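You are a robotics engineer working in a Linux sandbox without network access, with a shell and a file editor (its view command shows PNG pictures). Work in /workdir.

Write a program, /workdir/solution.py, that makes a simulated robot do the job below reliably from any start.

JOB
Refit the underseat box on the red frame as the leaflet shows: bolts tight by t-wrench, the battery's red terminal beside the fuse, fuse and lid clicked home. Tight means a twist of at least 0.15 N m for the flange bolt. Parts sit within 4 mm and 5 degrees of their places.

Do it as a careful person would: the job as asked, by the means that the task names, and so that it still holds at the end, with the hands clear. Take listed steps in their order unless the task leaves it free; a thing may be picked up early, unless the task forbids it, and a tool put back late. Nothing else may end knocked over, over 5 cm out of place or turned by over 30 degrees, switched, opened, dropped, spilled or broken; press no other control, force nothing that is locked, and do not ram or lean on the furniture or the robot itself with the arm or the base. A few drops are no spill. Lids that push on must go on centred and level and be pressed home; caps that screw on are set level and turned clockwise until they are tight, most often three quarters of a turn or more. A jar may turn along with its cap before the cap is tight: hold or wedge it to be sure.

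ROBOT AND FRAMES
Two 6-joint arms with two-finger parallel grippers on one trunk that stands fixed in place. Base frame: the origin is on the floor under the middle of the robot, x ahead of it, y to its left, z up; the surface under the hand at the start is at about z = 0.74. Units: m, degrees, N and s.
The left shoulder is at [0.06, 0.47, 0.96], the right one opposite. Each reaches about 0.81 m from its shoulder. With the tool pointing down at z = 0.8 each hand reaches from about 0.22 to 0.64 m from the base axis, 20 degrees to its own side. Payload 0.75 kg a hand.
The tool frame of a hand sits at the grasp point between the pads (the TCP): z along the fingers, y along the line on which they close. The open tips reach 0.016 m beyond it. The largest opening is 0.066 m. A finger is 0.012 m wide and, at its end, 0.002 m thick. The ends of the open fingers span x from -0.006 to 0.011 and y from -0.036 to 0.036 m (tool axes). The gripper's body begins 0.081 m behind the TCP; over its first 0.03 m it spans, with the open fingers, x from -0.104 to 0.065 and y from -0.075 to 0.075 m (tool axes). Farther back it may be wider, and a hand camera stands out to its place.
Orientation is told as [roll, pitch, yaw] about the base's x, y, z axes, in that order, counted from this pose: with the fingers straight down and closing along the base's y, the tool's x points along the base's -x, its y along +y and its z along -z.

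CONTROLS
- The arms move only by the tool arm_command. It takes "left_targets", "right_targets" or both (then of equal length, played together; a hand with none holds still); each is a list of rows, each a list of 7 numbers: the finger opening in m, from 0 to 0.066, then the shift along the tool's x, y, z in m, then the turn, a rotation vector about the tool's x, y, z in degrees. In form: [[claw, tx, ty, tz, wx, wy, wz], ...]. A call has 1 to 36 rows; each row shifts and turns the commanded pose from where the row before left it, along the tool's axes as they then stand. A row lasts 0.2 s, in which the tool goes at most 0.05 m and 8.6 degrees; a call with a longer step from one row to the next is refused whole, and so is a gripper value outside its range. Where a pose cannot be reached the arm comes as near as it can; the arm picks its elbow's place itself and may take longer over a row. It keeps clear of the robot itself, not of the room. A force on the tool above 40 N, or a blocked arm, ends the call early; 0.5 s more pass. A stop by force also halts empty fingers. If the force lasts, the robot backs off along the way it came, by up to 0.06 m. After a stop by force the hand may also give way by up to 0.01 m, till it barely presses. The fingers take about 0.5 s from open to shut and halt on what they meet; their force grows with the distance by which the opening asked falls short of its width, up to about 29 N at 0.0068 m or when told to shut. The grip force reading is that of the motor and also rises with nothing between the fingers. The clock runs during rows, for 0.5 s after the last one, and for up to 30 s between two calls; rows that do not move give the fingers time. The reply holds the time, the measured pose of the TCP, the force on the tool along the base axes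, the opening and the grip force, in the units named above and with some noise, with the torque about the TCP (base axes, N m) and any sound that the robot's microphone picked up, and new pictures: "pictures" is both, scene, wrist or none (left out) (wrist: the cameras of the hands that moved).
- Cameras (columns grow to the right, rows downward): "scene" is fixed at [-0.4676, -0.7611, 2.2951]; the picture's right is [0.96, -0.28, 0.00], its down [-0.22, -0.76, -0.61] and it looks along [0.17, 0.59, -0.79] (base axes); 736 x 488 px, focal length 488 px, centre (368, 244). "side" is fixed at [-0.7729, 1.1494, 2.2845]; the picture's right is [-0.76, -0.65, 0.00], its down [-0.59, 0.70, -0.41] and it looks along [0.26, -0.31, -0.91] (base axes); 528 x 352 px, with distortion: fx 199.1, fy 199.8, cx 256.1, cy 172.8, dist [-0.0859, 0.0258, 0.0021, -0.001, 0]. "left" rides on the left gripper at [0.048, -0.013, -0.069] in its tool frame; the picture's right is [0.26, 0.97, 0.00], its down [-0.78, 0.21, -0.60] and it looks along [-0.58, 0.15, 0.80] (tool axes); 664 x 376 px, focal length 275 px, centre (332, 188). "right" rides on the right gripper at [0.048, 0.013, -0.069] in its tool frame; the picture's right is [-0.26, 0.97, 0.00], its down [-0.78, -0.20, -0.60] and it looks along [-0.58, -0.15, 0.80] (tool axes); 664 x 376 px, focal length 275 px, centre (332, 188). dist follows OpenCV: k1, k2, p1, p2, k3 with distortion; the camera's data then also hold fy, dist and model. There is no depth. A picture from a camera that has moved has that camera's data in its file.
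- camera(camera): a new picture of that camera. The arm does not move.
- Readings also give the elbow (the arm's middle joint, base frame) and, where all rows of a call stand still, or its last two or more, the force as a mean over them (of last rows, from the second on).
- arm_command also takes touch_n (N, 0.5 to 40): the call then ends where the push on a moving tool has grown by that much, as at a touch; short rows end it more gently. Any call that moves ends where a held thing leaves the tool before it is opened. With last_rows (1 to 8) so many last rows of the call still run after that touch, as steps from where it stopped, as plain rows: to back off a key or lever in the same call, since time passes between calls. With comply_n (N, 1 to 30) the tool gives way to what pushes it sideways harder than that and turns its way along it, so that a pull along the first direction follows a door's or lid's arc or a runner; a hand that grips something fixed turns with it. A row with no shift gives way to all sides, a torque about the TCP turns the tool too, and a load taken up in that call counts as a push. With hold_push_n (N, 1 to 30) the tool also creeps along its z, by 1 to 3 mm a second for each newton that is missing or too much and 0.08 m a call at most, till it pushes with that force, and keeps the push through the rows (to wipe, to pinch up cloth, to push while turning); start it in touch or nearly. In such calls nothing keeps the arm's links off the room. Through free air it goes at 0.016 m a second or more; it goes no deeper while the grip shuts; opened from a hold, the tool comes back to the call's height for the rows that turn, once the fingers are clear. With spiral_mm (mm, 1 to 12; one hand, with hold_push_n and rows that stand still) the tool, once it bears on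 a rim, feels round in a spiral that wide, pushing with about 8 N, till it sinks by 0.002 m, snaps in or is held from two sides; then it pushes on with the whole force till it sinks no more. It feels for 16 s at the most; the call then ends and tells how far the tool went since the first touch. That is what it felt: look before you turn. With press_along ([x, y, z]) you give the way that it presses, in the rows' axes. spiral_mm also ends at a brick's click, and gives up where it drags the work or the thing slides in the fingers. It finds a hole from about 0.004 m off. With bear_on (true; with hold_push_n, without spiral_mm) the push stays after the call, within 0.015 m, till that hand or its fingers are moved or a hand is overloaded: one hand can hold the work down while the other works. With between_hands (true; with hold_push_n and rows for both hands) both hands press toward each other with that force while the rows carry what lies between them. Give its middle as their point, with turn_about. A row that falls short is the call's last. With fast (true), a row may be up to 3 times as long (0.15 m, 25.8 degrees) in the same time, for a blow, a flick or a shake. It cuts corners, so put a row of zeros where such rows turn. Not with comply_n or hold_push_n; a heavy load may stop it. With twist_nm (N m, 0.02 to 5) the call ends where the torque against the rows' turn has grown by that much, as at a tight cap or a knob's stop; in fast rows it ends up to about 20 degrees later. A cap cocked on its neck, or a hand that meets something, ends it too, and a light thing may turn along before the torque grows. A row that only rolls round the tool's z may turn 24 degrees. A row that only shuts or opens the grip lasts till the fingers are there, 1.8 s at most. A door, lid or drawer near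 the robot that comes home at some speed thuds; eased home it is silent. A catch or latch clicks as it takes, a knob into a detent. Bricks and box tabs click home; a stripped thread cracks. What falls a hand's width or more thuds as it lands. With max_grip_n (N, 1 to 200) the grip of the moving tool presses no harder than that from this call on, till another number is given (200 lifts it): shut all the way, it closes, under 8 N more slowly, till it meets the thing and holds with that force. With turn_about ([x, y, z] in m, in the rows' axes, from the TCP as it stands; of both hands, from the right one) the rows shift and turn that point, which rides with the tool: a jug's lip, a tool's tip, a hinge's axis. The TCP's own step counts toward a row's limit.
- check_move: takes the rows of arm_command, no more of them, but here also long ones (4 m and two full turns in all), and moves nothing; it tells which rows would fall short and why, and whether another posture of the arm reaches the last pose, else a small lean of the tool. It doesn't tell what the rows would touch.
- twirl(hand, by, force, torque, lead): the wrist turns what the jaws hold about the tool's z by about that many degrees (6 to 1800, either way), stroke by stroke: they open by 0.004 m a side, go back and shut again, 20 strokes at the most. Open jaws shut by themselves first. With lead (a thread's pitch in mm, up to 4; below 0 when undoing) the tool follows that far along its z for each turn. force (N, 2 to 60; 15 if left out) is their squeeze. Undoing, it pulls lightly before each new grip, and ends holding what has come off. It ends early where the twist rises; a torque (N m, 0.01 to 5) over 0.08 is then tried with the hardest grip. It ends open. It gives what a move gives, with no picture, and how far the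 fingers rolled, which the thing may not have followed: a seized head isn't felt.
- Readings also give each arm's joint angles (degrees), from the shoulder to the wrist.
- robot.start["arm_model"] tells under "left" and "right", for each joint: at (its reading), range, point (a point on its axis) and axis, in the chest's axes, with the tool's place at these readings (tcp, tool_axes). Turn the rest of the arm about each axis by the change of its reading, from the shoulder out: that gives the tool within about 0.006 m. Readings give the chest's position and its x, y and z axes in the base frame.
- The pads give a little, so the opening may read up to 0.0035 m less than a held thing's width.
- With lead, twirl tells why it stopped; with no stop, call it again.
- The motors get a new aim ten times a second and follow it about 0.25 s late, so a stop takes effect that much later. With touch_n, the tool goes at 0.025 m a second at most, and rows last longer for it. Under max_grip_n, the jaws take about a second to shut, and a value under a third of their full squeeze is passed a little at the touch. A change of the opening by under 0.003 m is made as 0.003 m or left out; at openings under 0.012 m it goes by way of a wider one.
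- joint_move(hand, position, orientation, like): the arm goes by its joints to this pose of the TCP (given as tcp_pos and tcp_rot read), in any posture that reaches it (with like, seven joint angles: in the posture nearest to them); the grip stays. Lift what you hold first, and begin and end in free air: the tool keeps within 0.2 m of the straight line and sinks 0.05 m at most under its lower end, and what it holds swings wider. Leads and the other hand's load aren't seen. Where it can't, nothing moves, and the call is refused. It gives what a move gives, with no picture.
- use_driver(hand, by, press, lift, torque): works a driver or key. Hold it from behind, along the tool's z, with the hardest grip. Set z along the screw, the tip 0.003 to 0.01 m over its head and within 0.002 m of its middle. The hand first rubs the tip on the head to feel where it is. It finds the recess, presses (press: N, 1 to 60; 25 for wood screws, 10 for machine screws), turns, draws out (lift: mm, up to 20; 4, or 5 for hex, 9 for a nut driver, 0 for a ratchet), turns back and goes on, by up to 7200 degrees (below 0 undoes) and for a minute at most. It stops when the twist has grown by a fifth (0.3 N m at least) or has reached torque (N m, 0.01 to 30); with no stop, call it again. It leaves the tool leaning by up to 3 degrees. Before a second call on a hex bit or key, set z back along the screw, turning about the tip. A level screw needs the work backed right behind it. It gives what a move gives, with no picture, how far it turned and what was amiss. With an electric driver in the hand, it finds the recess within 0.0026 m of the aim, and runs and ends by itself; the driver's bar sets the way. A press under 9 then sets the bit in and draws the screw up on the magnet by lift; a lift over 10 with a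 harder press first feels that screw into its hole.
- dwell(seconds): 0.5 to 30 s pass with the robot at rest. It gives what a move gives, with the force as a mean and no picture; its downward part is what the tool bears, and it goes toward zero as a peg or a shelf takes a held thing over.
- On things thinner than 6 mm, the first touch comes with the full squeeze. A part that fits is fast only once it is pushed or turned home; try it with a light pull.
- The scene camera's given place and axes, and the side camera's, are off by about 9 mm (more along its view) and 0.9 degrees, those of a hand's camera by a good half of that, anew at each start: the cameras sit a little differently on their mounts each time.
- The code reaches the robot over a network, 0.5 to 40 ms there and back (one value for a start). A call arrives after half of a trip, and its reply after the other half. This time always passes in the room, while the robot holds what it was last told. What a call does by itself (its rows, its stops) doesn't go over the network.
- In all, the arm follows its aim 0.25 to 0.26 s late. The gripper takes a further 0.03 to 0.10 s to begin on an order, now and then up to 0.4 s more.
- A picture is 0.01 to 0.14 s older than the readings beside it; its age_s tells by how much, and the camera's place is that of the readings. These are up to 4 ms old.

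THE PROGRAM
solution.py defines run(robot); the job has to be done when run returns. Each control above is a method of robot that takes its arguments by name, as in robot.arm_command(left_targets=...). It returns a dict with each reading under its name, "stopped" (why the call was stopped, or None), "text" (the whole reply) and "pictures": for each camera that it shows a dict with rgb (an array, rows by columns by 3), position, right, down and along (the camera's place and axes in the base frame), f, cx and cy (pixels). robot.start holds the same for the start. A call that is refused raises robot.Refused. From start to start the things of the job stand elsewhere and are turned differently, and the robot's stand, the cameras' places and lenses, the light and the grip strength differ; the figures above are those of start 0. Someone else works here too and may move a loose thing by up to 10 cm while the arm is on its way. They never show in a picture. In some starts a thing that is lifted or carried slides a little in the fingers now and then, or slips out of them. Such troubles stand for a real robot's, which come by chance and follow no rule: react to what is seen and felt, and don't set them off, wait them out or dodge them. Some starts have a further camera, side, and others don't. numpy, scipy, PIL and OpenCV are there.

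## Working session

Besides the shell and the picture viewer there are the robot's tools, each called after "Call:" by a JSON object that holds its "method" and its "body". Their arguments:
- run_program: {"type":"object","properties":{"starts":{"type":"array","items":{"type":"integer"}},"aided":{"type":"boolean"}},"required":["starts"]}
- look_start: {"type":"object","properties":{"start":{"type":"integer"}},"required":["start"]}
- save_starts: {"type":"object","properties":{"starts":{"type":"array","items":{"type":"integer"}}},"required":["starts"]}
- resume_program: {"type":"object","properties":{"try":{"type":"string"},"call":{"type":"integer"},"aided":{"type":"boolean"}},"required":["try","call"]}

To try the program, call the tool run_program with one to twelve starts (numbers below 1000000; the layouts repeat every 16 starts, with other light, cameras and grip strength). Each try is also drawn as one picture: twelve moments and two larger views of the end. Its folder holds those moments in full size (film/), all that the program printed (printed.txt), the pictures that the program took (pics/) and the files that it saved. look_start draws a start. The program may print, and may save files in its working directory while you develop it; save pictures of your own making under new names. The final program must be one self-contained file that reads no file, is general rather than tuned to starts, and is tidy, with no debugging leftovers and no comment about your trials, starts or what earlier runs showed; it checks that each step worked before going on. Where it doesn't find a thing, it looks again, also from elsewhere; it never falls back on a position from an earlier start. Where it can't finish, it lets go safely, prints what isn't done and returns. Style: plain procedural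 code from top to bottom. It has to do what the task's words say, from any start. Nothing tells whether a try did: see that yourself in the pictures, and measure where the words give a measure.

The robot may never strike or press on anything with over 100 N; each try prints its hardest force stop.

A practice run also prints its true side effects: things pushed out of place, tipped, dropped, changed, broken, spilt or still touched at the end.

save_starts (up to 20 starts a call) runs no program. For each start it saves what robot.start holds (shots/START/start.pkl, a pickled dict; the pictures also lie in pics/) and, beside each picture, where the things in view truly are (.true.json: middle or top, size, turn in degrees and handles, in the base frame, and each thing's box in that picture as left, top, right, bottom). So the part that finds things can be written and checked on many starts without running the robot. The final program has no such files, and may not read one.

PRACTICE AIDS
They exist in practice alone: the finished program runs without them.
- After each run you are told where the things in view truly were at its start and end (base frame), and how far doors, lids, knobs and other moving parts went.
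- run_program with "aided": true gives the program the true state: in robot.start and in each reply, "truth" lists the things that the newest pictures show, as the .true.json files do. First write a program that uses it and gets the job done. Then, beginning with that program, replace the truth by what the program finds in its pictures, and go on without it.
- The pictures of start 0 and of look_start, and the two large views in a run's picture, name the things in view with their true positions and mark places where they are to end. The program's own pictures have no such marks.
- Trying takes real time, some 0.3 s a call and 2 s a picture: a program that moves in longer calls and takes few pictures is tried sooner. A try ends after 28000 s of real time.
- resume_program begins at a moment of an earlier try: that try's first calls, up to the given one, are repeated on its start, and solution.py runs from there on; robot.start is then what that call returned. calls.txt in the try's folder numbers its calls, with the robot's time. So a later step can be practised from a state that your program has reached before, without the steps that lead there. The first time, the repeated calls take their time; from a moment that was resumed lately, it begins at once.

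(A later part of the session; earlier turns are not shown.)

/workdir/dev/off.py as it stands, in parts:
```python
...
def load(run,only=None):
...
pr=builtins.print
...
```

```bash
cd /workdir; cat src/p6.py src/p5.py
```

```text
# ------------------------------------------------ ways to hold and to move them

def tool_on(R, point, pad=PAD):
    """The pose of a tool that is turned by R and has its pads at a point."""
    return pose(R, point - R @ pad)


def facing(direction, closing):
    """The turn of a tool that points along a direction and closes along another."""
    z = unit(direction)
    y = unit(closing - z * (z @ closing))
    return np.c_[np.cross(y, z), y, z]


def grips(point, closing, leans, width, gap, dislike=0.0, direction=-Z, seats=True):
    """Grips on a point of a thing (mm), leaning about the line on which the fingers close. The fingers
    read `width` on it and open by `gap` to take it; `seats` tells if it can be fitted in such a grip."""
    return [dict(tool=tool_on(facing(rot(closing, -lean) @ direction, s * closing), np.array(point) * MM),
                 width=width * MM, gap=gap * MM, dislike=dislike + 0.4 * (min(abs(lean), 60) / 45) ** 2, seats=seats)
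            for lean in leans for s in (1, -1)]


def wall_grips(xs, depth):
    """Grips on the long walls of the box, `depth` under their rim."""
    found = []
    for x, side in product(xs, (1, -1)):
        y, beyond = np.interp([x, x + 1], *RIM[:len(RIM) // 2].T) * -1
        R = rz(bearing([1, beyond - y]) * side) @ rot(X, -4.5 * side)
        point = np.array([x, side * (y - 2), 109.4]) - depth * R[:, 2]
        found += grips(point, R[:, 1] * side, range(-30, 31, 10), 3.5, 30, abs(x - np.mean(xs)) / 40, -R[:, 2])
    return found


LEANS = list(product([0], (0, -8, 8, -15, 15)))
SKEWS = list(product((0, -15, 15, -30, 30), (0, -12, 12)))
KIND = dict(
    frame=dict(model=FRAME, blocks=frame_blocks, centre=(0, 0, 110)),
    rack=dict(model=RACK, blocks=rack_blocks, centre=(0, 0, 10)),
    stand=dict(model=STAND, blocks=stand_blocks, centre=(0, 0, STAND_TOP)),
    wrench=dict(model=WRENCH, hull=WRENCH_HULL, body=WRENCH['points'],
                blocks=wrench_blocks, mass=0.19, centre=(0, 0, 120), rests=[np.eye(3)]),
    box=dict(model=BOX, hull=BOX_HULL, blocks=box_blocks, mass=0.5, centre=(0, 0, 50), rests=[np.eye(3)], rise=0.04,
             doubt=[1, 1, 1, 4, 1, 1], skews=[(0, 0)], grips=wall_grips((-12, 14, 40), 24)),
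    battery=dict(model=BATTERY, blocks=battery_blocks, mass=0.45, centre=(0, 0, 42), rests=[np.eye(3)], rise=0.04,
                 doubt=[2, 1, 2, 2, 3, 2], skews=LEANS,
                 grips=grips((0, 0, 70), X, (-42, -35, -25, -12, 0, 12, 25, 35, 42), 38.5, 60)),
    lid=dict(model=LID, blocks=lid_blocks, mass=0.05, centre=(5, 0, 3), rests=[np.eye(3)], rise=0.04,
             doubt=[2, 1, 2, 2, 3, 2], skews=LEANS,
             grips=grips((21, 0, 11), X, (-42, -35, -25, -12, 0, 12, 25, 35, 42), 9, 26)),
    fuse=dict(model=FUSE, blocks=fuse_blocks, mass=0.01, centre=(0, 0, 17), rests=[ry(87), np.eye(3)], rise=0.035,
              lies=[ry(87), ry(101), ry(73), ry(93) @ rz(18), ry(93) @ rz(-18), ry(88) @ rz(90), ry(0), ry(180)],
              scores=(0.5, 0.6), doubt=[1, 0.5, 1, 1, 4, 3], skews=SKEWS,
              grips=[dict(how, dislike=how['dislike'] + 4 * max(0, how['tool'][2, 0]))    # a low camera sees its foot
                     for how in grips((0, 0, 28), Y, range(-30, 31, 10), 20.5, 34)]
              + grips((0, 0, 27), Y, (-43, 43), 20.5, 34, seats=False)
              + grips((0, 0, 24), Y, (-115, -90, -65, 65, 90, 115), 20.5, 34, seats=False)
              + grips((0, 0, 24), X, (-115, -90, -65, -43, 43, 65, 90, 115), 15, 28, 0.3, seats=False)
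              + grips((0, 0, 17), Z, (-25, 0, 25), 33.5, 48, 1.5, X, False)
              + grips((0, 0, 17), Z, (-25, 0, 25), 33.5, 48, 1.5, -X, False)),
    bolt=dict(model=BOLT, blocks=bolt_blocks, mass=0.01, centre=(0, 0, 3), rests=[ry(106)], rise=0.035,
              lies=[ry(106) @ rz(30), ry(100), ry(65) @ rz(15), ry(52), ry(180)],
              scores=(0.36, 0.45), doubt=[0.8, 0.5, 0.8, 2, 4, 3], skews=SKEWS,
              grips=grips((0, 0, 3.5), Y, (22, 35, 48, 55, 60, 63), 12.6, 24)[1::2]
              + grips((0, 0, 3.5), Y, (35, 50, 63, 80, 93, 106, 120, 137, 150), 12.6, 24, seats=False)
              + grips((0, 0, 3.5), Y, (65, 80, 93, 106, 120, 137, 150), 12.6, 19, 1, seats=False)
              + grips((0, 0, -7), Y, (80, 106, 128, 148), 4.3, 12, 1.5, seats=False)
              + grips((0, 0, -0.5), Z, (-20, 0, 20), 18.5, 28, 2, X, False)))


def kind(name):
    return KIND[name.split()[0]]


def outline(name):
    points = kind(name).get('hull', kind(name)['model'])['points']
    return points[::len(points) // (500 if name == 'box' else 150) + 1]


def resting(model, R, place):
    """The pose of a shape that is turned by R and lies on the surface at `place`."""
    points = model['points'] @ R.T
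    return pose(R, place - [*(points[:, :2].min(0) + points[:, :2].max(0)) / 2, min(points[:, 2].min(), 0)])


def load_of(name, tool):
    """The mass of a thing, and its centre in the frame of a tool that has this pose on it."""
    return kind(name)['mass'], at(inv(tool), np.array(kind(name)['centre']) * MM)


def effort(h, name, poses, grip, gap):
    """How awkward it is to lead a thing through some poses in a grip; infinite where it can't be done."""
    tools = [P @ grip['tool'] for P in poses]
    q = posture(h, tools[0]) if abs(tools[0][2, 1]) < 0.3 and tools[0][2, 2] < -0.4 else None
    rest = None if q is None else trace(h, q, tools[1:])
    if rest is None:
        return np.inf
    qs, skip = np.array([q] + rest), (name, 'other arm', 'load')
    room = least_room(h, qs, gap, skip, 0.002)
    if room < 0.0005:
        return np.inf
    around = least_room(h, qs, gap, skip + ('table',), 0.012)
    wants = ((40 - qs[:, 2].min()) / 15, (25 - np.abs(qs[:, 4]).min()) / 8, (0.006 - room) / 0.002,
             (0.014 - around) / 0.007, (strain(h, q, load_of(name, grip['tool'])) - STALL + 0.7) / 0.8)
    return grip['dislike'] + np.sum(np.maximum(wants, 0) ** 2)


def slide(h, name, P, T):
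    """The shift over the table that brings a thing at P, with the tool on it at T, to where it can be lifted."""
    load, points = load_of(name, inv(P) @ T), at(P, outline(name))
    inward = bearing(SHOULDER[h] - T[:3, 3])
    for (spare, skip), far, turn in product(((0.8, []), (0.45, []), (0.6, BOLTS + ['fuse']), (0.2, [])),
                                            np.arange(0, 0.22, 0.015), (0, -20, 20, -40, 40, -60, 60)):
        by, skip = far * rz(inward + turn) @ X, (name, 'table', 'other arm', *skip)
        q = posture(h, shift(by) @ T)
        if q is not None and (load[0] < HEAVY or strain(h, q, load) < STALL - spare):
            if not far or all(distances(points + t * by, skip).min() > 0.004 for t in np.linspace(0.2, 1, 9)) \
                    and least_room(h, straight(h, q, T), 0.04, skip + ('load',)) > 0.003:
                return by
    return None


def lifts(P, height):
    return [up(z) @ P for z in np.linspace(0.003, height, int(height / 0.04) + 2)]


def rest_places(name, near):
    """Poses in which a thing can be put down on the way: on the table and clear of the rest."""
    spots = NOW['spots'][distances(NOW['spots'], (name, 'table')) > 0.025]
    reach = np.array([np.linalg.norm(spots - SHOULDER[h], axis=1) for h in HANDS])
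    room = np.minimum(distances(spots + 0.05 * Z, (name, 'table')), 0.09)
    wishes = [reach.max(0), np.linalg.norm(spots - near, axis=1), *np.abs(reach - 0.55)]
    places = []
    for R, yaw in product(kind(name)['rests'], range(0, 360, 20)):
        P = resting(kind(name)['model'], rz(yaw) @ R, np.zeros(3))
        points = at(P, outline(name))
        chosen = []
        for wish in wishes:
            order = np.argsort(wish - 3 * room + 0.2 * wishes[0])[:150]
            spot = next((s for s in spots[order] if distances(points + s, (name, 'table')).min() > 0.008), None)
            if spot is not None and all(np.linalg.norm(spot - other) > 0.05 for other in chosen):
                chosen.append(spot)
        places += [shift(spot) @ P for spot in chosen]
    return places


def efforts(h, name, grip, endings, places):
    """The effort of fitting a thing by each of the endings in a grip, and of having it at each place."""
    return np.array([effort(h, name, way, grip, grip['width'] + 0.005) if grip['seats'] else np.inf for way in endings]
                    + [effort(h, name, lifts(P, kind(name)['rise']), grip, grip['gap']) for P in places])


def plan(name, P, endings, chance=0.0):
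    """How to take a thing at P so that it gets to its place with the least effort, directly or by way of
    places where it is taken anew. Gives the hand, the grip, the tool's pose, those places and what is
    left to do from each. With no endings the thing only has to be put aside."""
    keys = [(h, grip) for h in HANDS for grip in kind(name)['grips']]
    places, n = rest_places(name, P[:3, 3]), len(endings)
    table = np.array([efforts(h, name, grip, endings, places) for h, grip in keys])
    left = np.r_[np.zeros(n), np.full(len(places), np.inf if n else 0)]
    for _ in range(3 if n else 0):
        left[n:] = (table[:, n:] + (table + left).min(1, keepdims=True)).min(0) + 3
    if name.startswith('bolt'):
        P = pose(rz(bearing(P[:3, 2])) @ ry(slant(P[:3, 2])), P[:3, 3])
    spins = range(0, 360, 20) if name.startswith('bolt') and P[2, 2] < -0.9 else [0]
    options = []
    for (k, (h, grip)), spin, (yaw, lean) in product(enumerate(keys), spins, kind(name)['skews']):
        skew = abs(yaw) / 8 + abs(lean) / 5
        bound = (table[k] + left)[n if skew else 0:].min(initial=np.inf) + skew + RANDOM.uniform(0, chance)
        S = P @ pose(rz(spin))
        T = S @ grip['tool']
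        S = about(at(T, PAD), rz(yaw) @ rot(np.cross(Z, T[:3, 1]), lean)) @ S
        options.append((bound, h, dict(grip, seats=grip['seats'] and not skew), S))
    best = (np.inf,)
    for bound, h, grip, S in sorted(options, key=lambda option: option[0]):
        if bound + grip['dislike'] < best[0]:
            total = bound + effort(h, name, lifts(S, kind(name)['rise']), grip, grip['gap'])
            if total < best[0] and slide(h, name, P, S @ grip['tool']) is not None:
                best = total, h, grip, S @ grip['tool']
    if np.isinf(best[0]):
        raise Failed('no hand can bring the %s to its place' % name)
    return (*best[1:], places, left)


# -------------------------------------------------- the things, in millimetres

def mirrored(half):
    """The outline of a thing whose half at positive y is given from its low x to its high x."""
    return np.array([(x, -y) for x, y in half] + list(half)[::-1], float)


def both(part):
    return [part(1), part(-1)]


HOLES = np.array([(-181.7, -50), (-181.7, 50), (181.7, -85), (181.7, 85)])
PLATES = ((-199, -165), (-79, 79)), ((165, 199), (-114, 114))
PLATE_TOP, BOX_RISE, COLLAR_TOP = 118.8, 14, 110
FRAME = shape(8, *[prism(rectangle(*plate), 112, PLATE_TOP) for plate in PLATES],
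              *both(lambda s: rod((-175, 78 * s, 100), (-10, 110 * s, 100), 9)),
              *both(lambda s: rod((-10, 110 * s, 100), (128, 123 * s, 100), 9)),
              *both(lambda s: rod((186, 119 * s, 10), (186, 119 * s, 100), 9)),
              *both(lambda s: rod((-188, 78 * s, 10), (-188, 78 * s, 100), 9)),
              *[marking(ring(3, 12, *hole), PLATE_TOP) for hole in HOLES])

RIM = mirrored([(-163.5, 52), (-159.4, 69.5), (-136, 78.4), (0.6, 101.6), (143, 115.6), (158, 109), (164.5, 93)])
SOCKET = np.array([-70.8, -51.9, 73.6])
BOX = shape(5, marking(RIM, 109.4), marking(rectangle((-58, -53.5), (-86, 86)), 99.5),
            marking(rectangle((-161.5, -152.6), (-45, 45)), 99.5), marking(rectangle((19.5, 85), (-8.4, 9.2)), 4.4),
            marking([(-166, 65), (-196.5, 65), (-196.5, -65), (-166, -65)], 109.4, False),
            marking([(166, 100), (196.5, 100), (196.5, -100), (166, -100)], 109.4, False),
            marking(rectangle((-11.2, 11.2), (-14.3, 14.3)) + SOCKET[:2], SOCKET[2]),
            marking(rectangle((-8.6, 8.6), (-11.6, 11.6)) + SOCKET[:2], SOCKET[2]),
            *[marking(ring(r, 16, *hole), COLLAR_TOP) for hole in HOLES for r in (3.7, 8.9)])
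THREAD = shape(1, marking(ring(2.9, 16), 0))
COLLAR = shape(1.5, marking(ring(3.7, 16), 0), marking(ring(8.9, 24), 0))
BOX_HULL = shape(20, *[marking(RIM * (1 - (109.4 - z) * np.array([4, 7]) / 1e4), z) for z in (0, 20, 42, 64, 86, 109.4)],
                 marking(rectangle((-196.5, -166), (-65, 65)), 104), marking(rectangle((166, 196.5), (-100, 100)), 104))
BATTERY = shape(4, prism(rectangle((-19, 19), (-56, 56)), 0, 85),
                marking(rectangle((-17, 7), (-55, -32.5)), 86.7), marking(rectangle((-17, 7), (32.5, 55)), 86.7))
LID_EDGE = mirrored([(-53.2, 52), (-48.5, 65), (-33.3, 71.8), (53, 86.2)])
LID = shape(4, marking(LID_EDGE, 3), marking(rectangle((-42.7, 4), (-35.5, 35.5)), 3.3),
            marking([(-30.5, -35.5), (-30.5, 35.5)], 3.3, False), prism(rectangle((16, 26), (-25.5, 25.5)), 3, 15))
FUSE = shape(1.5, prism(rectangle((-7, 7), (-10, 10)), 0, 22), prism(rectangle((-7.8, 7.8), (-10.6, 10.6)), 22, 34))
BOLT = shape(1.5, prism(ring(5.77, 6), 1.3, 9), prism(ring(7, 24), 0, 1.3, True), prism(ring(2.5, 16), -10, 0, True))
BOLT_CLOSE = shape(1, prism(ring(5.7, 6), 1.3, 8.4), marking(ring(5, 6), 9), prism(ring(6.9, 24), 0, 1.3, True),
                   prism(ring(2.5, 16), -10, 0, True))
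WRENCH_PARTS = (prism(ring(8.2, 24), 0, 29, True), prism(ring(4.5, 24), 29, 155, True),
                rod((-90, 0, 159.5), (90, 0, 159.5), 4.5))
WRENCH, STEM, HANDLE = shape(4, *WRENCH_PARTS), shape(4, *WRENCH_PARTS[:2]), shape(4, WRENCH_PARTS[2])
WRENCH_HULL = shape(10, marking(ring(8.2, 8), -45), prism(ring(7, 4), -45, 155), WRENCH_PARTS[2])    # with room to slide
RACK = shape(4, prism(rectangle((-30, 30), (-105, 105)), 0, 7.7), prism(rectangle((-13, 13), (-88.5, 50.5)), 7.7, 21.5),
             *[marking(ring(2.4, 8, 0, y), 21.5) for y in (-73, -37, -1, 35)])
STAND_FLOOR, STAND_TOP, LEAFLET_SLOPE = 8, 57, 54
STAND = shape(3, prism(rectangle((-18, 18), (-18, 18)), 8, STAND_TOP), marking(ring(9.8, 24), STAND_TOP))
TRUNK = block(np.eye(4), (-250, 187), (-650, 650), (0, 855))
UNSEEN = [TRUNK, block(np.eye(4), (150, 900), (-900, 900), (0, 935)), block(np.eye(4), (720, 900), (-900, 900), (0, 1100)),
          block(np.eye(4), (-600, 600), (-1200, -620), (0, 2000))]    # where the hands stay out until they have looked


def frame_blocks(T):
    tubes = [block(T @ pose(rz(turn * s), [0, 0.111 * s, 0]), xs, (-10, 10), (90, 110))
             for s in (1, -1) for turn, xs in ((11, (-200, 0)), (4.5, (0, 195)))]
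    legs = [block(T @ shift(np.array([x, y * s, 0]) * MM), (-9, 9), (-9, 9), (0, 110))
            for s in (1, -1) for x, y in ((186, 119), (-188, 78))]
    plates = [block(T, *plate, (90, PLATE_TOP)) for plate in PLATES]
    return tubes + legs + plates + [block(T, (-205, 205), (-135, 135), (0, 10))]


def box_blocks(T):
    walls = []
    for a, b in zip(RIM, np.roll(RIM, -1, 0)):
        wall = T @ pose(rz(bearing(b - a)) @ rot(X, 4.5), np.r_[a, 109.4] * MM)
        walls.append(block(wall, (0, np.linalg.norm(b - a)), (0, 4), (-109.7, 0)))
    return walls + [block(T, (-197, -163), (-65, 65), (104, 110)), block(T, (164, 197), (-100, 100), (104, 110)),
                    block(T, (-58, -53.5), (-88, 88), (0, 99.5)), block(T, (-162, -152.6), (-45, 45), (90, 99.5)),
                    block(T, (-82, -58), (-66.2, -37.6), (0, SOCKET[2])), block(T, (-155, -30), (-72, 72), (0, 4.4)),
                    block(T, (-30, 155), (-92, 92), (0, 4.4))] + both(
        lambda s: block(T @ shift(np.array([22.3 * s - 111.9, 0, 0]) * MM), (-1.3, 1.3), (-60, 60), (0, 34)))


def battery_blocks(T):
    return [block(T, (-19.5, 19.5), (-56.5, 56.5), (0, 85))] + both(
        lambda s: block(T @ shift(Y * 0.044 * s), (-11, 1), (-6, 6), (0, 94)))


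def lid_blocks(T):
    return [block(T, (-53, 53), (-86, 86), (0, 3)), block(T, (16, 26), (-26, 26), (0, 19))]


def fuse_blocks(T):
    return [block(T, (-7.8, 7.8), (-10.6, 10.6), (0, 34))]


def bolt_blocks(T):
    return [block(T, (-7, 7), (-7, 7), (0, 9)), block(T, (-2.5, 2.5), (-2.5, 2.5), (-10, 0))]


def wrench_blocks(T):
    return [block(T, (-5, 5), (-5, 5), (0, 164)), block(T, (-8.2, 8.2), (-8.2, 8.2), (0, 29)),
            block(T, (-91, 91), (-5, 5), (154.5, 164.5))]


def stand_blocks(T):
    return [block(T, (-28, 28), (-32, 32), (0, 8)), block(T, (-18, 18), (-18, 18), (0, STAND_TOP))]


def rack_blocks(T):
    screws = [block(T @ shift(np.array([x, y, 0]) * MM), (-3, 3), (-3, 3), (0, 10.7))
              for x, y in product((-22.5, 22.5), (-96, 96))]
    return screws + [block(T, (-30, 30), (-105, 105), (0, 7.7)), block(T, (-13, 13), (-88.5, 50.5), (0, 21.5))]
```

```bash
cd /workdir; export OMP_NUM_THREADS=1; cat dev/off.py; cat dev/sh.py; ls runs/061_start8 | head -30; sed -n 101,110p runs/061_start8/debug.txt; grep -n "found rack" runs/061_start8/debug.txt
```

```text
"offline access to the program's functions"
import pickle,sys,glob,time,json
for _f in sorted(glob.glob('/workdir/src/p*.py')): exec(compile(open(_f).read(),_f,'exec'))
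exec(open('/workdir/dev/c0.py').read().split('def cal0')[0])
np.set_printoptions(precision=4,suppress=True,linewidth=200)
class Dummy:
    def __init__(s,n): s.start=pickle.load(open(f'/workdir/shots/{n}/start.pkl','rb'))
    Refused=RuntimeError
    def joint_move(s,**k): return s.start
def cal0():
    for h in HANDS: ARM[h]['base'],ARM[h]['offsets'],ARM[h]['mount']=[np.array(a) for a in CAL0[h]]
begin(Dummy(0));cal0()
def rundir(run): return glob.glob('/workdir/runs/%03d_*'%int(run))[0] if str(run).isdigit() else '/workdir/runs/'+run
def oldviews(run,calls=None):
    L=pickle.load(open(rundir(run)+'/log.pkl','rb'));V=[]
    for i,(n,kw,e,cmd) in enumerate(L):
        if 't' in e: NOW['read']=e
        for h,p in e.get('pictures',{}).items():
            if h in HANDS and (calls is None or i in calls): V.append(place_view(dict(hand=h,rgb=p['rgb'],q=joints(h),gap=opening(h),call=i)))
    return V
def gam(im,g=0.7): return (255*(im/255)**g).astype(np.uint8)
def overlay(v,model,T,size=300,margin=12,g=0.8,solids=(),col=(0,255,0)):
    P,n,w=seen_edges(v,model,T,solids);al=project(v['camera'],at(T,model['points']))
    c=np.clip((al.min(0)+al.max(0))/2,0,[663,375]);r=min(np.ptp(al,axis=0).max()/2+margin,330);s=size/(2*r)
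    M=np.array([[s,0,size/2-s*c[0]],[0,s,size/2-s*c[1]]])
    im=cv2.warpAffine(gam(v['rgb'],g),M,(size,size),flags=cv2.INTER_CUBIC)
    for p in project(v['camera'],P)*s+M[:,2]: cv2.circle(im,tuple(np.clip(p*4,-9999,9999).round().astype(int).tolist()),4,col,-1,shift=2)
    return im
def sheet(ims,cols=4,sc=1,labels=None,out='/workdir/tmp/a.png'):
    ims=[cv2.resize(np.ascontiguousarray(i),None,fx=sc,fy=sc,interpolation=cv2.INTER_AREA if sc<1 else cv2.INTER_CUBIC) for i in ims]
    h=max(i.shape[0] for i in ims);w=max(i.shape[1] for i in ims)
    M=np.zeros((h*((len(ims)+cols-1)//cols),w*cols,3),np.uint8)
    for j,i in enumerate(ims):
        if i.ndim==2: i=np.dstack([i]*3)
        i=i.copy()
        if labels is not None: cv2.putText(i,str(labels[j]),(3,14),0,0.5,(255,255,0),1)
        M[(j//cols)*h:(j//cols)*h+i.shape[0],(j%cols)*w:(j%cols)*w+i.shape[1]]=i
    cv2.imwrite(out,M[:,:,::-1])
def desc(T): return '%s tilt %.1f az %.1f yaw %.1f'%((T[:3,3]*1000).round(1),slant(T[:3,2]),bearing(T[:3,2]),bearing(T[:3,0]))
def load(run,only=None):
    D=pickle.load(open(rundir(run)+'/log.pkl','rb'));ARM.update(D['arm']);[ARM[h].setdefault('bias',np.zeros(3)) for h in HANDS];WORLD.clear();WORLD.update(D['world']);NOW.update(D['now'])
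    PLACE.clear();PLACE.update(D.get('place',{}));TENSORS.clear();NOW['extra']=D.get('extra')
    F=sorted((f for f in glob.glob(rundir(run)+'/pics/*t.png')),key=lambda f:int(f.split('/')[-1].split('_')[0]))[-len(D['pics']):]
    for i,v in enumerate(D['pics']):
        v['number']=(run,i)
        if 'rgb' not in v and (only is None or only(v)): v['rgb']=cv2.imread(F[i])[:,:,::-1].copy();assert v['hand'] in F[i]
        if 'rgb' in v: v['free']=free_pixels(v['hand'],v['gap'])
    return D['pics'],D['log']
def views0():
    "the 153 calibrated views of start 0 before anything was moved"
    V,R,*_=pickle.load(open('/workdir/tmp/kba_full.pkl','rb'));W=[]
    for v,T in zip(V,R[0]): W.append(dict(hand=v['h'],rgb=v['rgb'],camera=T,gap=v['gap'],free=free_pixels(v['h'],v['gap']),call=len(W)))
    return W
def seeing(V,p,far=0.3,border=40):
    out=[]
    for v in V:
        u=project(v['camera'],p);d=np.linalg.norm(v['camera'][:3,3]-p)
        if d<far and border<u[0]<664-border and border<u[1]<376-border and v['free'][int(u[1]),int(u[0])] and (p-v['camera'][:3,3])@v['camera'][:3,2]>0: out.append((d,len(out),v))
    return [v for _,_,v in sorted(out)]
def fitdims(groups,build,p,spread,steps=(1,0.5,0.25),solids=()):
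    "groups: list of [views,T]"
    p=dict(p)
    def sc(p):
        m=build(**p);return np.mean([edge_scores(V,m,T,np.zeros((1,6)),0,solids)[0][0] for V,T in groups])
    for st in steps:
        for g in groups: g[1]=refine(g[0],build(**p),g[1],spread,(1,0,0,0),solids)[0]
        best=sc(p)
        for k in p:
            for d in(st,-st):
                while True:
                    n=dict(p);n[k]+=d;s=sc(n)
                    if s<=best: break
                    p,best=n,s
        print(p,round(best,4),[desc(g[1]) for g in groups])
    return p
def ortho(v,O,ex,ey,w,h,res):
    W,H=int(w/res),int(h/res);T=v['camera']
    A=np.c_[np.array(ex)*res,np.array(ey)*res,np.array(O)-np.array(ex)*res*(W-1)/2-np.array(ey)*res*(H-1)/2-T[:3,3]]
    return cv2.warpPerspective(v['rgb'],LENS@T[:3,:3].T@A,(W,H),flags=cv2.INTER_CUBIC|cv2.WARP_INVERSE_MAP)
def grid(im,res,step=0.01,c=(0,0),sg=(1,1)):
    im=im.copy();H,W=im.shape[:2]
    us=[[(int(round((k*step-c[ax])*sg[ax]/res+(N-1)/2)),k) for k in range(-200,200)] for ax,N in((0,W),(1,H))]
    for ax,N in((0,W),(1,H)):
        us[ax]=[(u,k) for u,k in us[ax] if 0<=u<N]
        for u,k in us[ax]:
            if k%2==0: cv2.putText(im,str(int(round(k*step*1000))),(u-10,12) if ax==0 else (2,u+4),0,0.35,(0,255,255),1)
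    for u,_ in us[0]:
        for w,_ in us[1]: im[w,u]=(0,255,0)
    return im
import builtins
pr=builtins.print
def quiet():
    builtins.print=lambda *a,**k:None;NOW['is']=lambda *a:'';NOW['spy']=lambda *a:''
from off import *
V,L=load(sys.argv[1])
sel=sys.argv[2] if len(sys.argv)>2 else ':'
if ':' in sel: V=eval('V[%s]'%sel)
elif '-' in sel: a,b=map(int,sel.split('-'));V=[v for v in V if a<=v['call']<=b]
else: V=[v for c in sel.split(',') for v in V if v['call']==int(c)]
cols=int(sys.argv[3]) if len(sys.argv)>3 else 3
sc=float(sys.argv[4]) if len(sys.argv)>4 else 0.75
crop=eval(sys.argv[5]) if len(sys.argv)>5 else (0,664,0,376)
sheet([gam(v['rgb'][crop[2]:crop[3],crop[0]:crop[1]]) for v in V],cols,sc,['%d %s'%(v['call'],v['hand'][0]) for v in V])
calls.txt
ck_00.pkl
ck_01.pkl
ck_02.pkl
ck_03.pkl
ck_04.pkl
ck_05.pkl
ck_06.pkl
debug.txt
fail_428.pkl
fail_455.pkl
fail_483.pkl
film
film.png
log.pkl
pics
printed.txt
solution.py
== step 6 starting bolt 4 call 400 t 846.2 cpu 144 pics 139 10:18:04
   ring [ 1.2  0.3 -0.5] 0.5
   see bolt 4 [323.3 404.4 754.6] tilt 100.4 az -113.9 yaw 68.3 0.54 | TRUE off [ 2.5  0.9 -0.3] yaw -114 tilt 100
   see battery [523.9 267.5 740.2] tilt 0.5 az 153.6 yaw -152.8 0.44 | TRUE off [ 2.6  0.7 -3.4] yaw -153 tilt 0
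   see lid [548.5 447.2 740.2] tilt 0.1 az -132.4 yaw 146.6 0.45 | TRUE off [2.6 0.1 0.2] yaw 146 tilt 0
   pre bolt 4 left [322.  399.8 766.2] tilt 174.4 az -83.9 yaw 96.1 [-0.2 -0.1 -0. ] 0.3 | TRUE off [ 2.3  0.8 -0.3] yaw -114 tilt 100
   settle False 4 [ 0.9 -0.2  0.6] [ 0.  -0.2  0. ]
   [427 arm_command] stopped in row 5 (left hand): the force on the tool passed its limit at 44 N (the readings are from after the stop); the commanded pose is now the measured one
 ['traced', 'start_bolt', 'fetch', 'take', 'pinch', 'line', 'follow', 'send']
Trouble: the left arm was stopped in row 5 (left hand): the force on the tool passed its limit at 44 N (the readings are from after the stop); the commanded pose is now the measured one
6:   found rack [337.4 346.  739.7] tilt 0.1 az -138.5 yaw 0.1 0.49
```

```bash
cd /workdir; cat src/p2.py src/p3.py
```

```text
# ------------------------------------------------- driving the soft joints

def call(control, **arguments):
    reply = getattr(NOW['robot'], control)(**arguments)
    if 'left_tcp_pos' in reply:
        NOW['read'] = reply
    NOW['clicks'] += any(word in str(reply.get('heard')) for word in ('snap', 'click'))
    return reply


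def torques(h, q, force, point):
    """The joint torques from a force on a point that is given in the tool frame."""
    axes, points, T = chain(h, q)
    return np.cross(axes, at(T, point) - points) @ force


def weights(h, q, mass, centre):
    """The joint torques from the arm's own weight, and those from a load with its centre in the tool frame."""
    axes, points, T = chain(h, q)
    shoulder, elbow, wrist = points[1:4]
    links = ((0.8, 0.3 * shoulder + 0.7 * elbow, 2), (0.35, 0.65 * elbow + 0.35 * wrist, 3),
             (0.45, 0.15 * elbow + 0.85 * wrist, 4), (0.85, wrist + 0.07 * T[:3, 2], 6))
    own = np.zeros(6)
    for kg, point, n in links:
        own[:n] -= 9.81 * kg * np.cross(axes[:n], point - points[:n])[:, 2]
    return own, torques(h, q, -9.81 * mass * Z, centre)


def strain(h, q, load=None):
    """The torque on the shoulder, with what the hand holds or with a load of this mass and centre."""
    return sum(weights(h, q, *(load or (ARM[h]['mass'], ARM[h]['centre']))))[1]


def may_rise(h, q):
    return ARM[h]['mass'] < HEAVY or strain(h, q) < NOW['limit']


def tipped(h, T, degrees):
    """The tool's pose T with the wrist tipped toward the shoulder about the foot of what the hand holds."""
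    outward = unit((at(T, -HAND * Z) - SHOULDER[h]) * [1, 1, 0])
    return about(at(T, ARM[h]['inside'][:3, 3]), rot(np.cross(outward, Z), degrees)) @ T


def spared(h, q0, q1):
    """The joints q1, with the load tipped a little if the shoulder would have to rise from q0 but cannot."""
    if q1[1] > q0[1] - 0.1 or may_rise(h, q0):
        return q1
    for degrees in np.arange(0, 6, 0.1):
        q = solve(h, tipped(h, tool_at(h, q1), -degrees), q1, 0.5)
        if q is not None and q[1] >= q0[1]:
            return q
    raise Failed('the %s shoulder cannot lift its load' % h)


def aim(h, q, way=0):
    """The aim that holds the joints at q against gravity, and against friction on their way."""
    own, load = weights(h, q, ARM[h]['mass'], ARM[h]['centre'])
    sag = own * [0, 0.125, 0.15, 0.5, 0.3, 0] + np.degrees(load / STIFFNESS)
    friction = [0.13, 0.19, 0.12, 0.22, 0.25, 0.11] + np.abs(own + load) * [0, 0.08, 0.083, 0.12, 0, 0]
    return q - sag + friction * way


def send(h, aims, gap=None, **options):
    """Play a list of joint aims as rows, and tell if they ran to their end."""
    arm, rows = ARM[h], []
    arm['gap'] = arm['gap'] if gap is None else gap
    for q in aims:
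        A, B = fk(h, arm['aim']), fk(h, q)
        n = int(max(apart(A, B) / 0.04, angle(A, B) / 7.5)) + 1
        for step in np.linspace(arm['aim'], q, n + 1)[1:]:
            B = fk(h, step)
            D, A = inv(A) @ B, B
            rows.append([float(x) for x in (arm['gap'], *D[:3, 3], *rvec(D[:3, :3]))])
        arm['aim'] = q
    for i in range(0, len(rows), 36):
        reply = call('arm_command', **{h + '_targets': rows[i:i + 36]}, **options)
        if reply['stopped'] or 'out of reach' in reply['text']:
            resync(h)
            if reply['stopped'] and not options:
                raise Failed('the %s arm was %s' % (h, reply['stopped']))
            return False
    return True


def resync(h):
    """Order the pose in which the arm is, so that the running sum of the rows is known again."""
    arm = ARM[h]
    arm['q'] = joints(h)
    arm['aim'] = aim(h, arm['q'])
    T = fk(h, arm['aim'])
    turn = Rotation.from_matrix(T[:3, :3] @ DOWN).as_euler('xyz', degrees=True)
    like = np.insert(arm['q'] * JOINT_SIGN[h], 2, 0)
    try:
        call('joint_move', hand=h, position=T[:3, 3].tolist(), orientation=turn.tolist(), like=like.tolist())
    except NOW['robot'].Refused:
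        arm['aim'] = arm['q']


def follow(h, qs, gap=None, **options):
    """Lead the joints through qs, taking up their friction on the way and easing off at the end.
    The more the shoulder bears, the more slowly it can rise."""
    last, way, aims = joints(h), np.zeros(6), []
    q = last
    for target in qs:
        target = spared(h, q, target)
        rows = int(max(q[1] - target[1], 0) / max(1.8 * (STALL - strain(h, q)), 0.25)) + 1
        for q in np.linspace(q, target, rows + 1)[1:]:
            moves = np.abs(q - last) > [0.03, 0.03 if may_rise(h, q) else 0.11, 0.03, 0.03, 0.03, 0.03]
            way, last = np.where(moves, np.sign(q - last), way), np.where(moves, q, last)
            aims.append(aim(h, q, 0.85 * way))
    ARM[h]['q'] = q
    return send(h, aims + [aims[-1], aim(h, q)], gap, **options)


def learn(h, gain=0.2):
    """The sum of the rows drifts: after a move in free air, correct it by where the arm came to rest."""
    ARM[h]['aim'] = ARM[h]['aim'] + gain * np.clip(joints(h) - ARM[h]['q'], -2, 2)


def line(h, T, gap=None, step=0.02):
    qs = straight(h, ARM[h]['q'], T, step)
    if qs is None or not follow(h, qs, gap):
        raise Failed('a straight move is out of reach of the %s arm' % h)


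def grip(h, gap):
    send(h, [ARM[h]['aim']] * 2, gap)
    return opening(h)


def settle(h, T, point=PAD, tolerance=0.0005, lever=0.012, tries=8):
    """Bring the tool to T by small pushes on a few joints at a time. What counts is the place of
    `point`, its height less than the rest, and the turn as it shows on an arm of length `lever`."""
    weight, boost = np.array([1, 1, 0.5]), np.full(6, 0.7)
    scatter = np.array([0.2, 0.35, 0.3, 0.2, 0.2, 0.1]) * MM
    for attempt in range(tries + 1):
        q = joints(h)
        now = tool_at(h, q)
        error = np.r_[(at(T, point) - at(now, point)) * weight, lever * np.radians(rvec((T @ inv(now))[:3, :3]))]
        if np.linalg.norm(error) < tolerance or attempt == tries:
            break
        J = np.radians(np.r_[[torques(h, q, row, point) for row in np.diag(weight)], lever * chain(h, q)[0].T])
        plans, free = [], may_rise(h, q)
        for some in (list(c) for n in range(1, 6) for c in combinations(range(6), n)):
            dq = np.zeros(6)
            dq[some] = np.linalg.solve(J[:, some].T @ J[:, some] + 1e-7 * np.eye(len(some)), J[:, some].T @ error)
            if dq[1] >= 0 or free:
                plans.append((np.sum((error - J @ dq) ** 2) + 1e-7 * dq @ dq + np.sum(scatter[some] ** 2), dq))
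        dq = min(plans, key=lambda plan: plan[0])[1]
        ARM[h]['q'] = q + dq
        send(h, [aim(h, q + dq, np.sign(dq) * boost)] * 2 + [aim(h, q + dq)])
        done = np.divide(joints(h) - q, dq, out=np.ones(6), where=dq != 0)
        boost += 0.12 * (done < 0.5) - 0.1 * (done > 1.5)
        learn(h, 0.3)
    ARM[h]['q'] = q
    return np.linalg.norm(error) < tolerance


def hold(h, name=None, points=(), mass=0, centre=PAD):
    """Note what a hand holds: its outline, mass and centre, in the tool frame."""
    ARM[h].update(thing=name, held=np.reshape(points, (-1, 3)), mass=mass, centre=centre)


def begin(robot):
    NOW.update(robot=robot, read=robot.start, table=0.74, pictures=0, clicks=0, missed=[], chance=0, limit=STALL)
    cv2.setNumThreads(1)
    for h in HANDS:
        ARM[h] = dict(gap=0.066, base=np.eye(4), bias=np.zeros(3), offsets=np.zeros(6), mount=MOUNT[h])
        hold(h)
        resync(h)


# ------------------------------------------------------------ keeping clear

def block(T, xs, ys, zs):
    """The six faces of a block that spans these ranges (mm) in the frame T."""
    normals = np.r_[T[:3, :3].T, -T[:3, :3].T]
    reach = np.array([xs[1], ys[1], zs[1], -xs[0], -ys[0], -zs[0]]) * MM
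    return np.c_[normals, reach + normals @ T[:3, 3]]


def lattice(xs, ys, zs, spacing=20):
    """Points that fill a block with these ranges (mm)."""
    rows = [np.linspace(a, b, int(np.ceil((b - a) / spacing)) + 1) for a, b in (xs, ys, zs)]
    return np.array(list(product(*rows))) * MM


def finger_outline(depths):
    """Points round one finger at these depths behind its tip (mm); y counts from its pad."""
    points = []
    for d in depths:
        back = np.interp(d, [0, 16, 66, 76, 97], [-2, -7, -29, -29, -22])
        front = np.interp(d, [0, 16, 46, 64, 97], [7.5, 11, 18, 28, 22])
        thick = np.interp(d, [0, 16, 56, 97], [2, 8.5, 25, 26])
        points += product((back, (back + front) / 2, front), (0, thick), [16 - d])
    return np.array(points) * MM


FINGER = finger_outline([0, 4, 8, 13, 19, 26, 35, 45, 56, 66, 80, 95])
GRIPPER = np.r_[lattice((-32, 25), (-75, 75), (-100, -81)), lattice((-104, -80), (-25, 25), (-130, -98)),
                lattice((-70, -50), (-25, 25), (-135, -108)), lattice((43, 65), (-25, 25), (-88, -68))]


def links(h, q):
    """Balls that cover the arm from the shoulder to the back of the gripper."""
    _, points, T = chain(h, actual(h, q))
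    stations = points[1], points[2], points[3], at(T, -0.115 * Z)
    return at(ARM[h]['base'], np.concatenate([np.linspace(a, b, n + 1)[1:]
                                              for a, b, n in zip(stations, stations[1:], (6, 10, 3))]))


def hand_points(gap):
    finger = FINGER + Y * gap / 2
    return np.r_[finger, finger * [1, -1, 1], GRIPPER]


def distances(points, skip=()):
    """How far each point is from the nearest thing."""
    result = np.full(len(points), 1.0) if 'table' in skip else points[:, 2] - NOW['table']
    faces = [b for name, blocks in WORLD.items() if name not in skip for b in blocks]
    if faces:
        faces = np.transpose(faces, (1, 0, 2))
        heights = faces[..., :3] @ points.T - faces[..., 3:]
        result = np.minimum(result, heights.max(0).min(0))
    return result


def clearance(h, q, gap=None, skip=(), tips=0.0):
    """The room that arm, hand and load have at q; the fingertips may come closer by `tips`."""
    T, balls = tool_at(h, q), links(h, q)
    local = np.r_[hand_points(ARM[h]['gap'] if gap is None else gap),
                  ARM[h]['held'][:0 if 'load' in skip else None]]
    points = np.r_[at(T, local), balls]
    allowance = np.r_[tips * np.clip((local[:, 2] + 0.05) / 0.04, 0, 1), np.full(len(balls), -0.037)]
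    own = np.r_[points[:len(local)], balls[15:16] * [1, 1, 0]] - SHOULDER[h]
    own[:, 2] = np.maximum(own[:, 2], 0)
    room = min(np.min(distances(points, skip) + allowance), np.linalg.norm(own, axis=1).min() - 0.11)
    if 'other arm' not in skip:
        g = OTHER[h]
        others = np.r_[links(g, ARM[g]['q'])[6:], at(goal(g), np.r_[hand_points(ARM[g]['gap']), ARM[g]['held']][::5])]
        if np.linalg.norm(others - T[:3, 3], axis=1).min() < 0.4:
            gaps = np.linalg.norm(points[::3, None] - others, axis=2) + np.minimum(allowance[::3, None], 0)
            room = min(room, gaps[:, :13].min() - 0.045, gaps[:, 13:].min() - 0.02)
    return room


def least_room(h, qs, gap=None, skip=(), tips=0.0):
    return -1 if qs is None else min(clearance(h, q, gap, skip, tips) for q in qs)


def parked(h):
    return np.array([-5 * SIDE[h], -35, 115, 0, 85, 0.0])


def posture(h, T, margin=3):
    """The usual posture for a pose of the tool, or None."""
    return solve(h, T, parked(h) * [1, 1, 1, 1, -T[2, 2], 1], margin)


def way_out(h, q, gap, margin, arriving=False):
    """Small steps, upward by preference, that lead from q to where the arm has room, or back from there."""
    qs = [q]
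    while len(qs) < 12 and clearance(h, qs[-1], gap) < margin:
        T = tool_at(h, qs[-1])
        ways = unit([Z, -T[:3, 2], Z - T[:3, 2] + 1e-6, Z + X, Z - X, Z + Y, Z - Y])
        steps = [(solve(h, shift(0.01 * way) @ T, qs[-1], 1), 0.003 * way[2]) for way in ways]
        steps = [(clearance(h, step, gap) + bonus, step) for step, bonus in steps
                 if step is not None and (not arriving or step[1] < qs[-1][1] or may_rise(h, step))]
        if not steps:
            break
        qs.append(max(steps, key=lambda step: step[0])[1])
    return qs


def waypoints(h, q0, q1):
    """Postures by way of which the arm may get from q0 to q1, starting with these two."""
    nodes = [q0, q1, parked(h)]
    for q in (q0, q1):
        T = tool_at(h, q)
        for rise, back in product((0, 0.04, 0.1, 0.18), (0, 0.05, 0.12)):
            nodes.append(solve(h, up(rise) @ T @ up(-back), q) if rise or back else None)
        nodes += [np.r_[q[0], parked(h)[1:3], q[3:]], np.r_[q[0], parked(h)[1:5], q[5]]]
        nodes += [q + by * np.array([0, -1, bend, 0, 0.8 - bend, 0]) for by, bend in ((10, 0), (20, 0), (20, 1), (35, 1))]
        for turn, *by in RANDOM.normal((0, 0, 0, 0.12), (80, 0.07, 0.07, 0.06), (40 * (ARM[h]['mass'] > HEAVY), 4)):
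            nodes.append(solve(h, shift(by) @ about(at(T, ARM[h]['centre']), rz(turn)) @ T, q))
    nodes += list((q0 + q1) / 2 + RANDOM.normal(0, 1, (30, 6)) * [15, 15, 15, 25, 25, 25] - [0, 15, 0, 0, 0, 0])
    return np.array([q for q in nodes if q is not None and np.all((q > LOWEST) & (q < HIGHEST))])


def route(h, q1, gap=None, margin=0.015, lean=25):
    """A way for the joints to q1 that keeps clear of everything and a load about upright, or None."""
    def slope(q):
        return slant((tool_at(h, q) @ ARM[h]['inside'])[:3, 2]) if ARM[h]['mass'] > 0.1 else 0

    def room(q):
        return -1 if slope(q) > lean else clearance(h, q, gap)

    def free(qs, need):
        return all(room(b) > need and (b[1] > a[1] - 0.1 or may_rise(h, a)) for a, b in zip(qs, qs[1:]))

    def leg(a, b, need):
        qs = straight(h, a, tool_at(h, b)) if ARM[h]['mass'] > HEAVY else None
        if qs and np.abs(qs[-1] - b).max() < 1 and min(abs(q[4]) for q in qs) > 12 and free([a] + qs, need):
            return qs
        return arc(h, a, b) if free([a] + arc(h, a, b, 0.02, 7), need) else None

    gap, lean = max(ARM[h]['gap'], gap or 0), lean + max(slope(ARM[h]['q']), slope(q1))
    first, last = way_out(h, ARM[h]['q'], gap, margin), way_out(h, q1, gap, margin, True)
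    nodes = waypoints(h, first[-1], last[-1])
    cost = np.linalg.norm((nodes[:, None] - nodes) * [1, 1, 1, 0.4, 0.4, 0.2], axis=2) + 10
    rooms, legs = {}, {}
    while True:
        length, before = dijkstra(sparse.csr_matrix(cost), indices=1, return_predecessors=True)
        if np.isinf(length[0]):
            return None
        i, way = 0, first[1:]
        while i != 1:
            j = before[i]
            for k in {i, j} - set(rooms):
                rooms[k] = room(nodes[k])
            if j > 1 and rooms[j] < margin:
                cost[j], cost[:, j] = 0, 0
                break
            if (i, j) not in legs:
                legs[i, j] = leg(nodes[i], nodes[j], min(margin, rooms[i] - MM, rooms[j] - MM))
            if legs[i, j] is None:
                cost[j, i] = 0
                break
            way += legs[i, j] + [nodes[j]] * int(j != 1)
            i = j
        else:
            return way + last[::-1]


def travel(h, q, gap=None):
    if q is None:
        raise Failed('a place is out of reach of the %s arm' % h)
    heavy = ARM[h]['mass'] > HEAVY
    for margin, lean in zip((0.05, 0.035, 0.035, 0.02) if heavy else (0.015, 0.015, 0.01, 0.006), (8, 8, 15, 25)):
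        way = route(h, q, gap, margin, lean if heavy else 25)
        if way is not None and follow(h, way, gap):
            return learn(h)
    raise Failed('there is no free way for the %s arm' % h)


def park(h):
    if np.abs(ARM[h]['q'] - parked(h)).max() > 2:
        travel(h, parked(h))
```

```bash
cd /workdir/dev; export OMP_NUM_THREADS=1; python sh.py 061_start8 400-456 3 0.8; cat > ../tmp/j1.py <<'E'
from off import *
V,L=load('061_start8',lambda v:False)
for i in range(415,430):
    c,kw,r=L[i]
    if 'left_tcp_pos' in r: pr(i+1,c,len(kw.get('left_targets',[])),r['left_tcp_pos'],r['left_tcp_rot'],r['left_wrist_force'],r['left_finger_gap'],r['left_joint angles'],r['stopped'])
E
PYTHONPATH=. python ../tmp/j1.py
```

```text
Traceback (most recent call last):
  File "/workdir/dev/../tmp/j1.py", line 1, in <module>
    from off import *
  File "/workdir/dev/off.py", line 3, in <module>
    for _f in sorted(glob.glob('/workdir/src/p*.py')): exec(compile(open(_f).read(),_f,'exec'))
                                                       ~~~~^^^^^^^^^^^^^^^^^^^^^^^^^^^^^^^^^^^^
  File "/workdir/src/p1.py", line 4, in <module>
    import cv2
ModuleNotFoundError: No module named 'cv2'
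```

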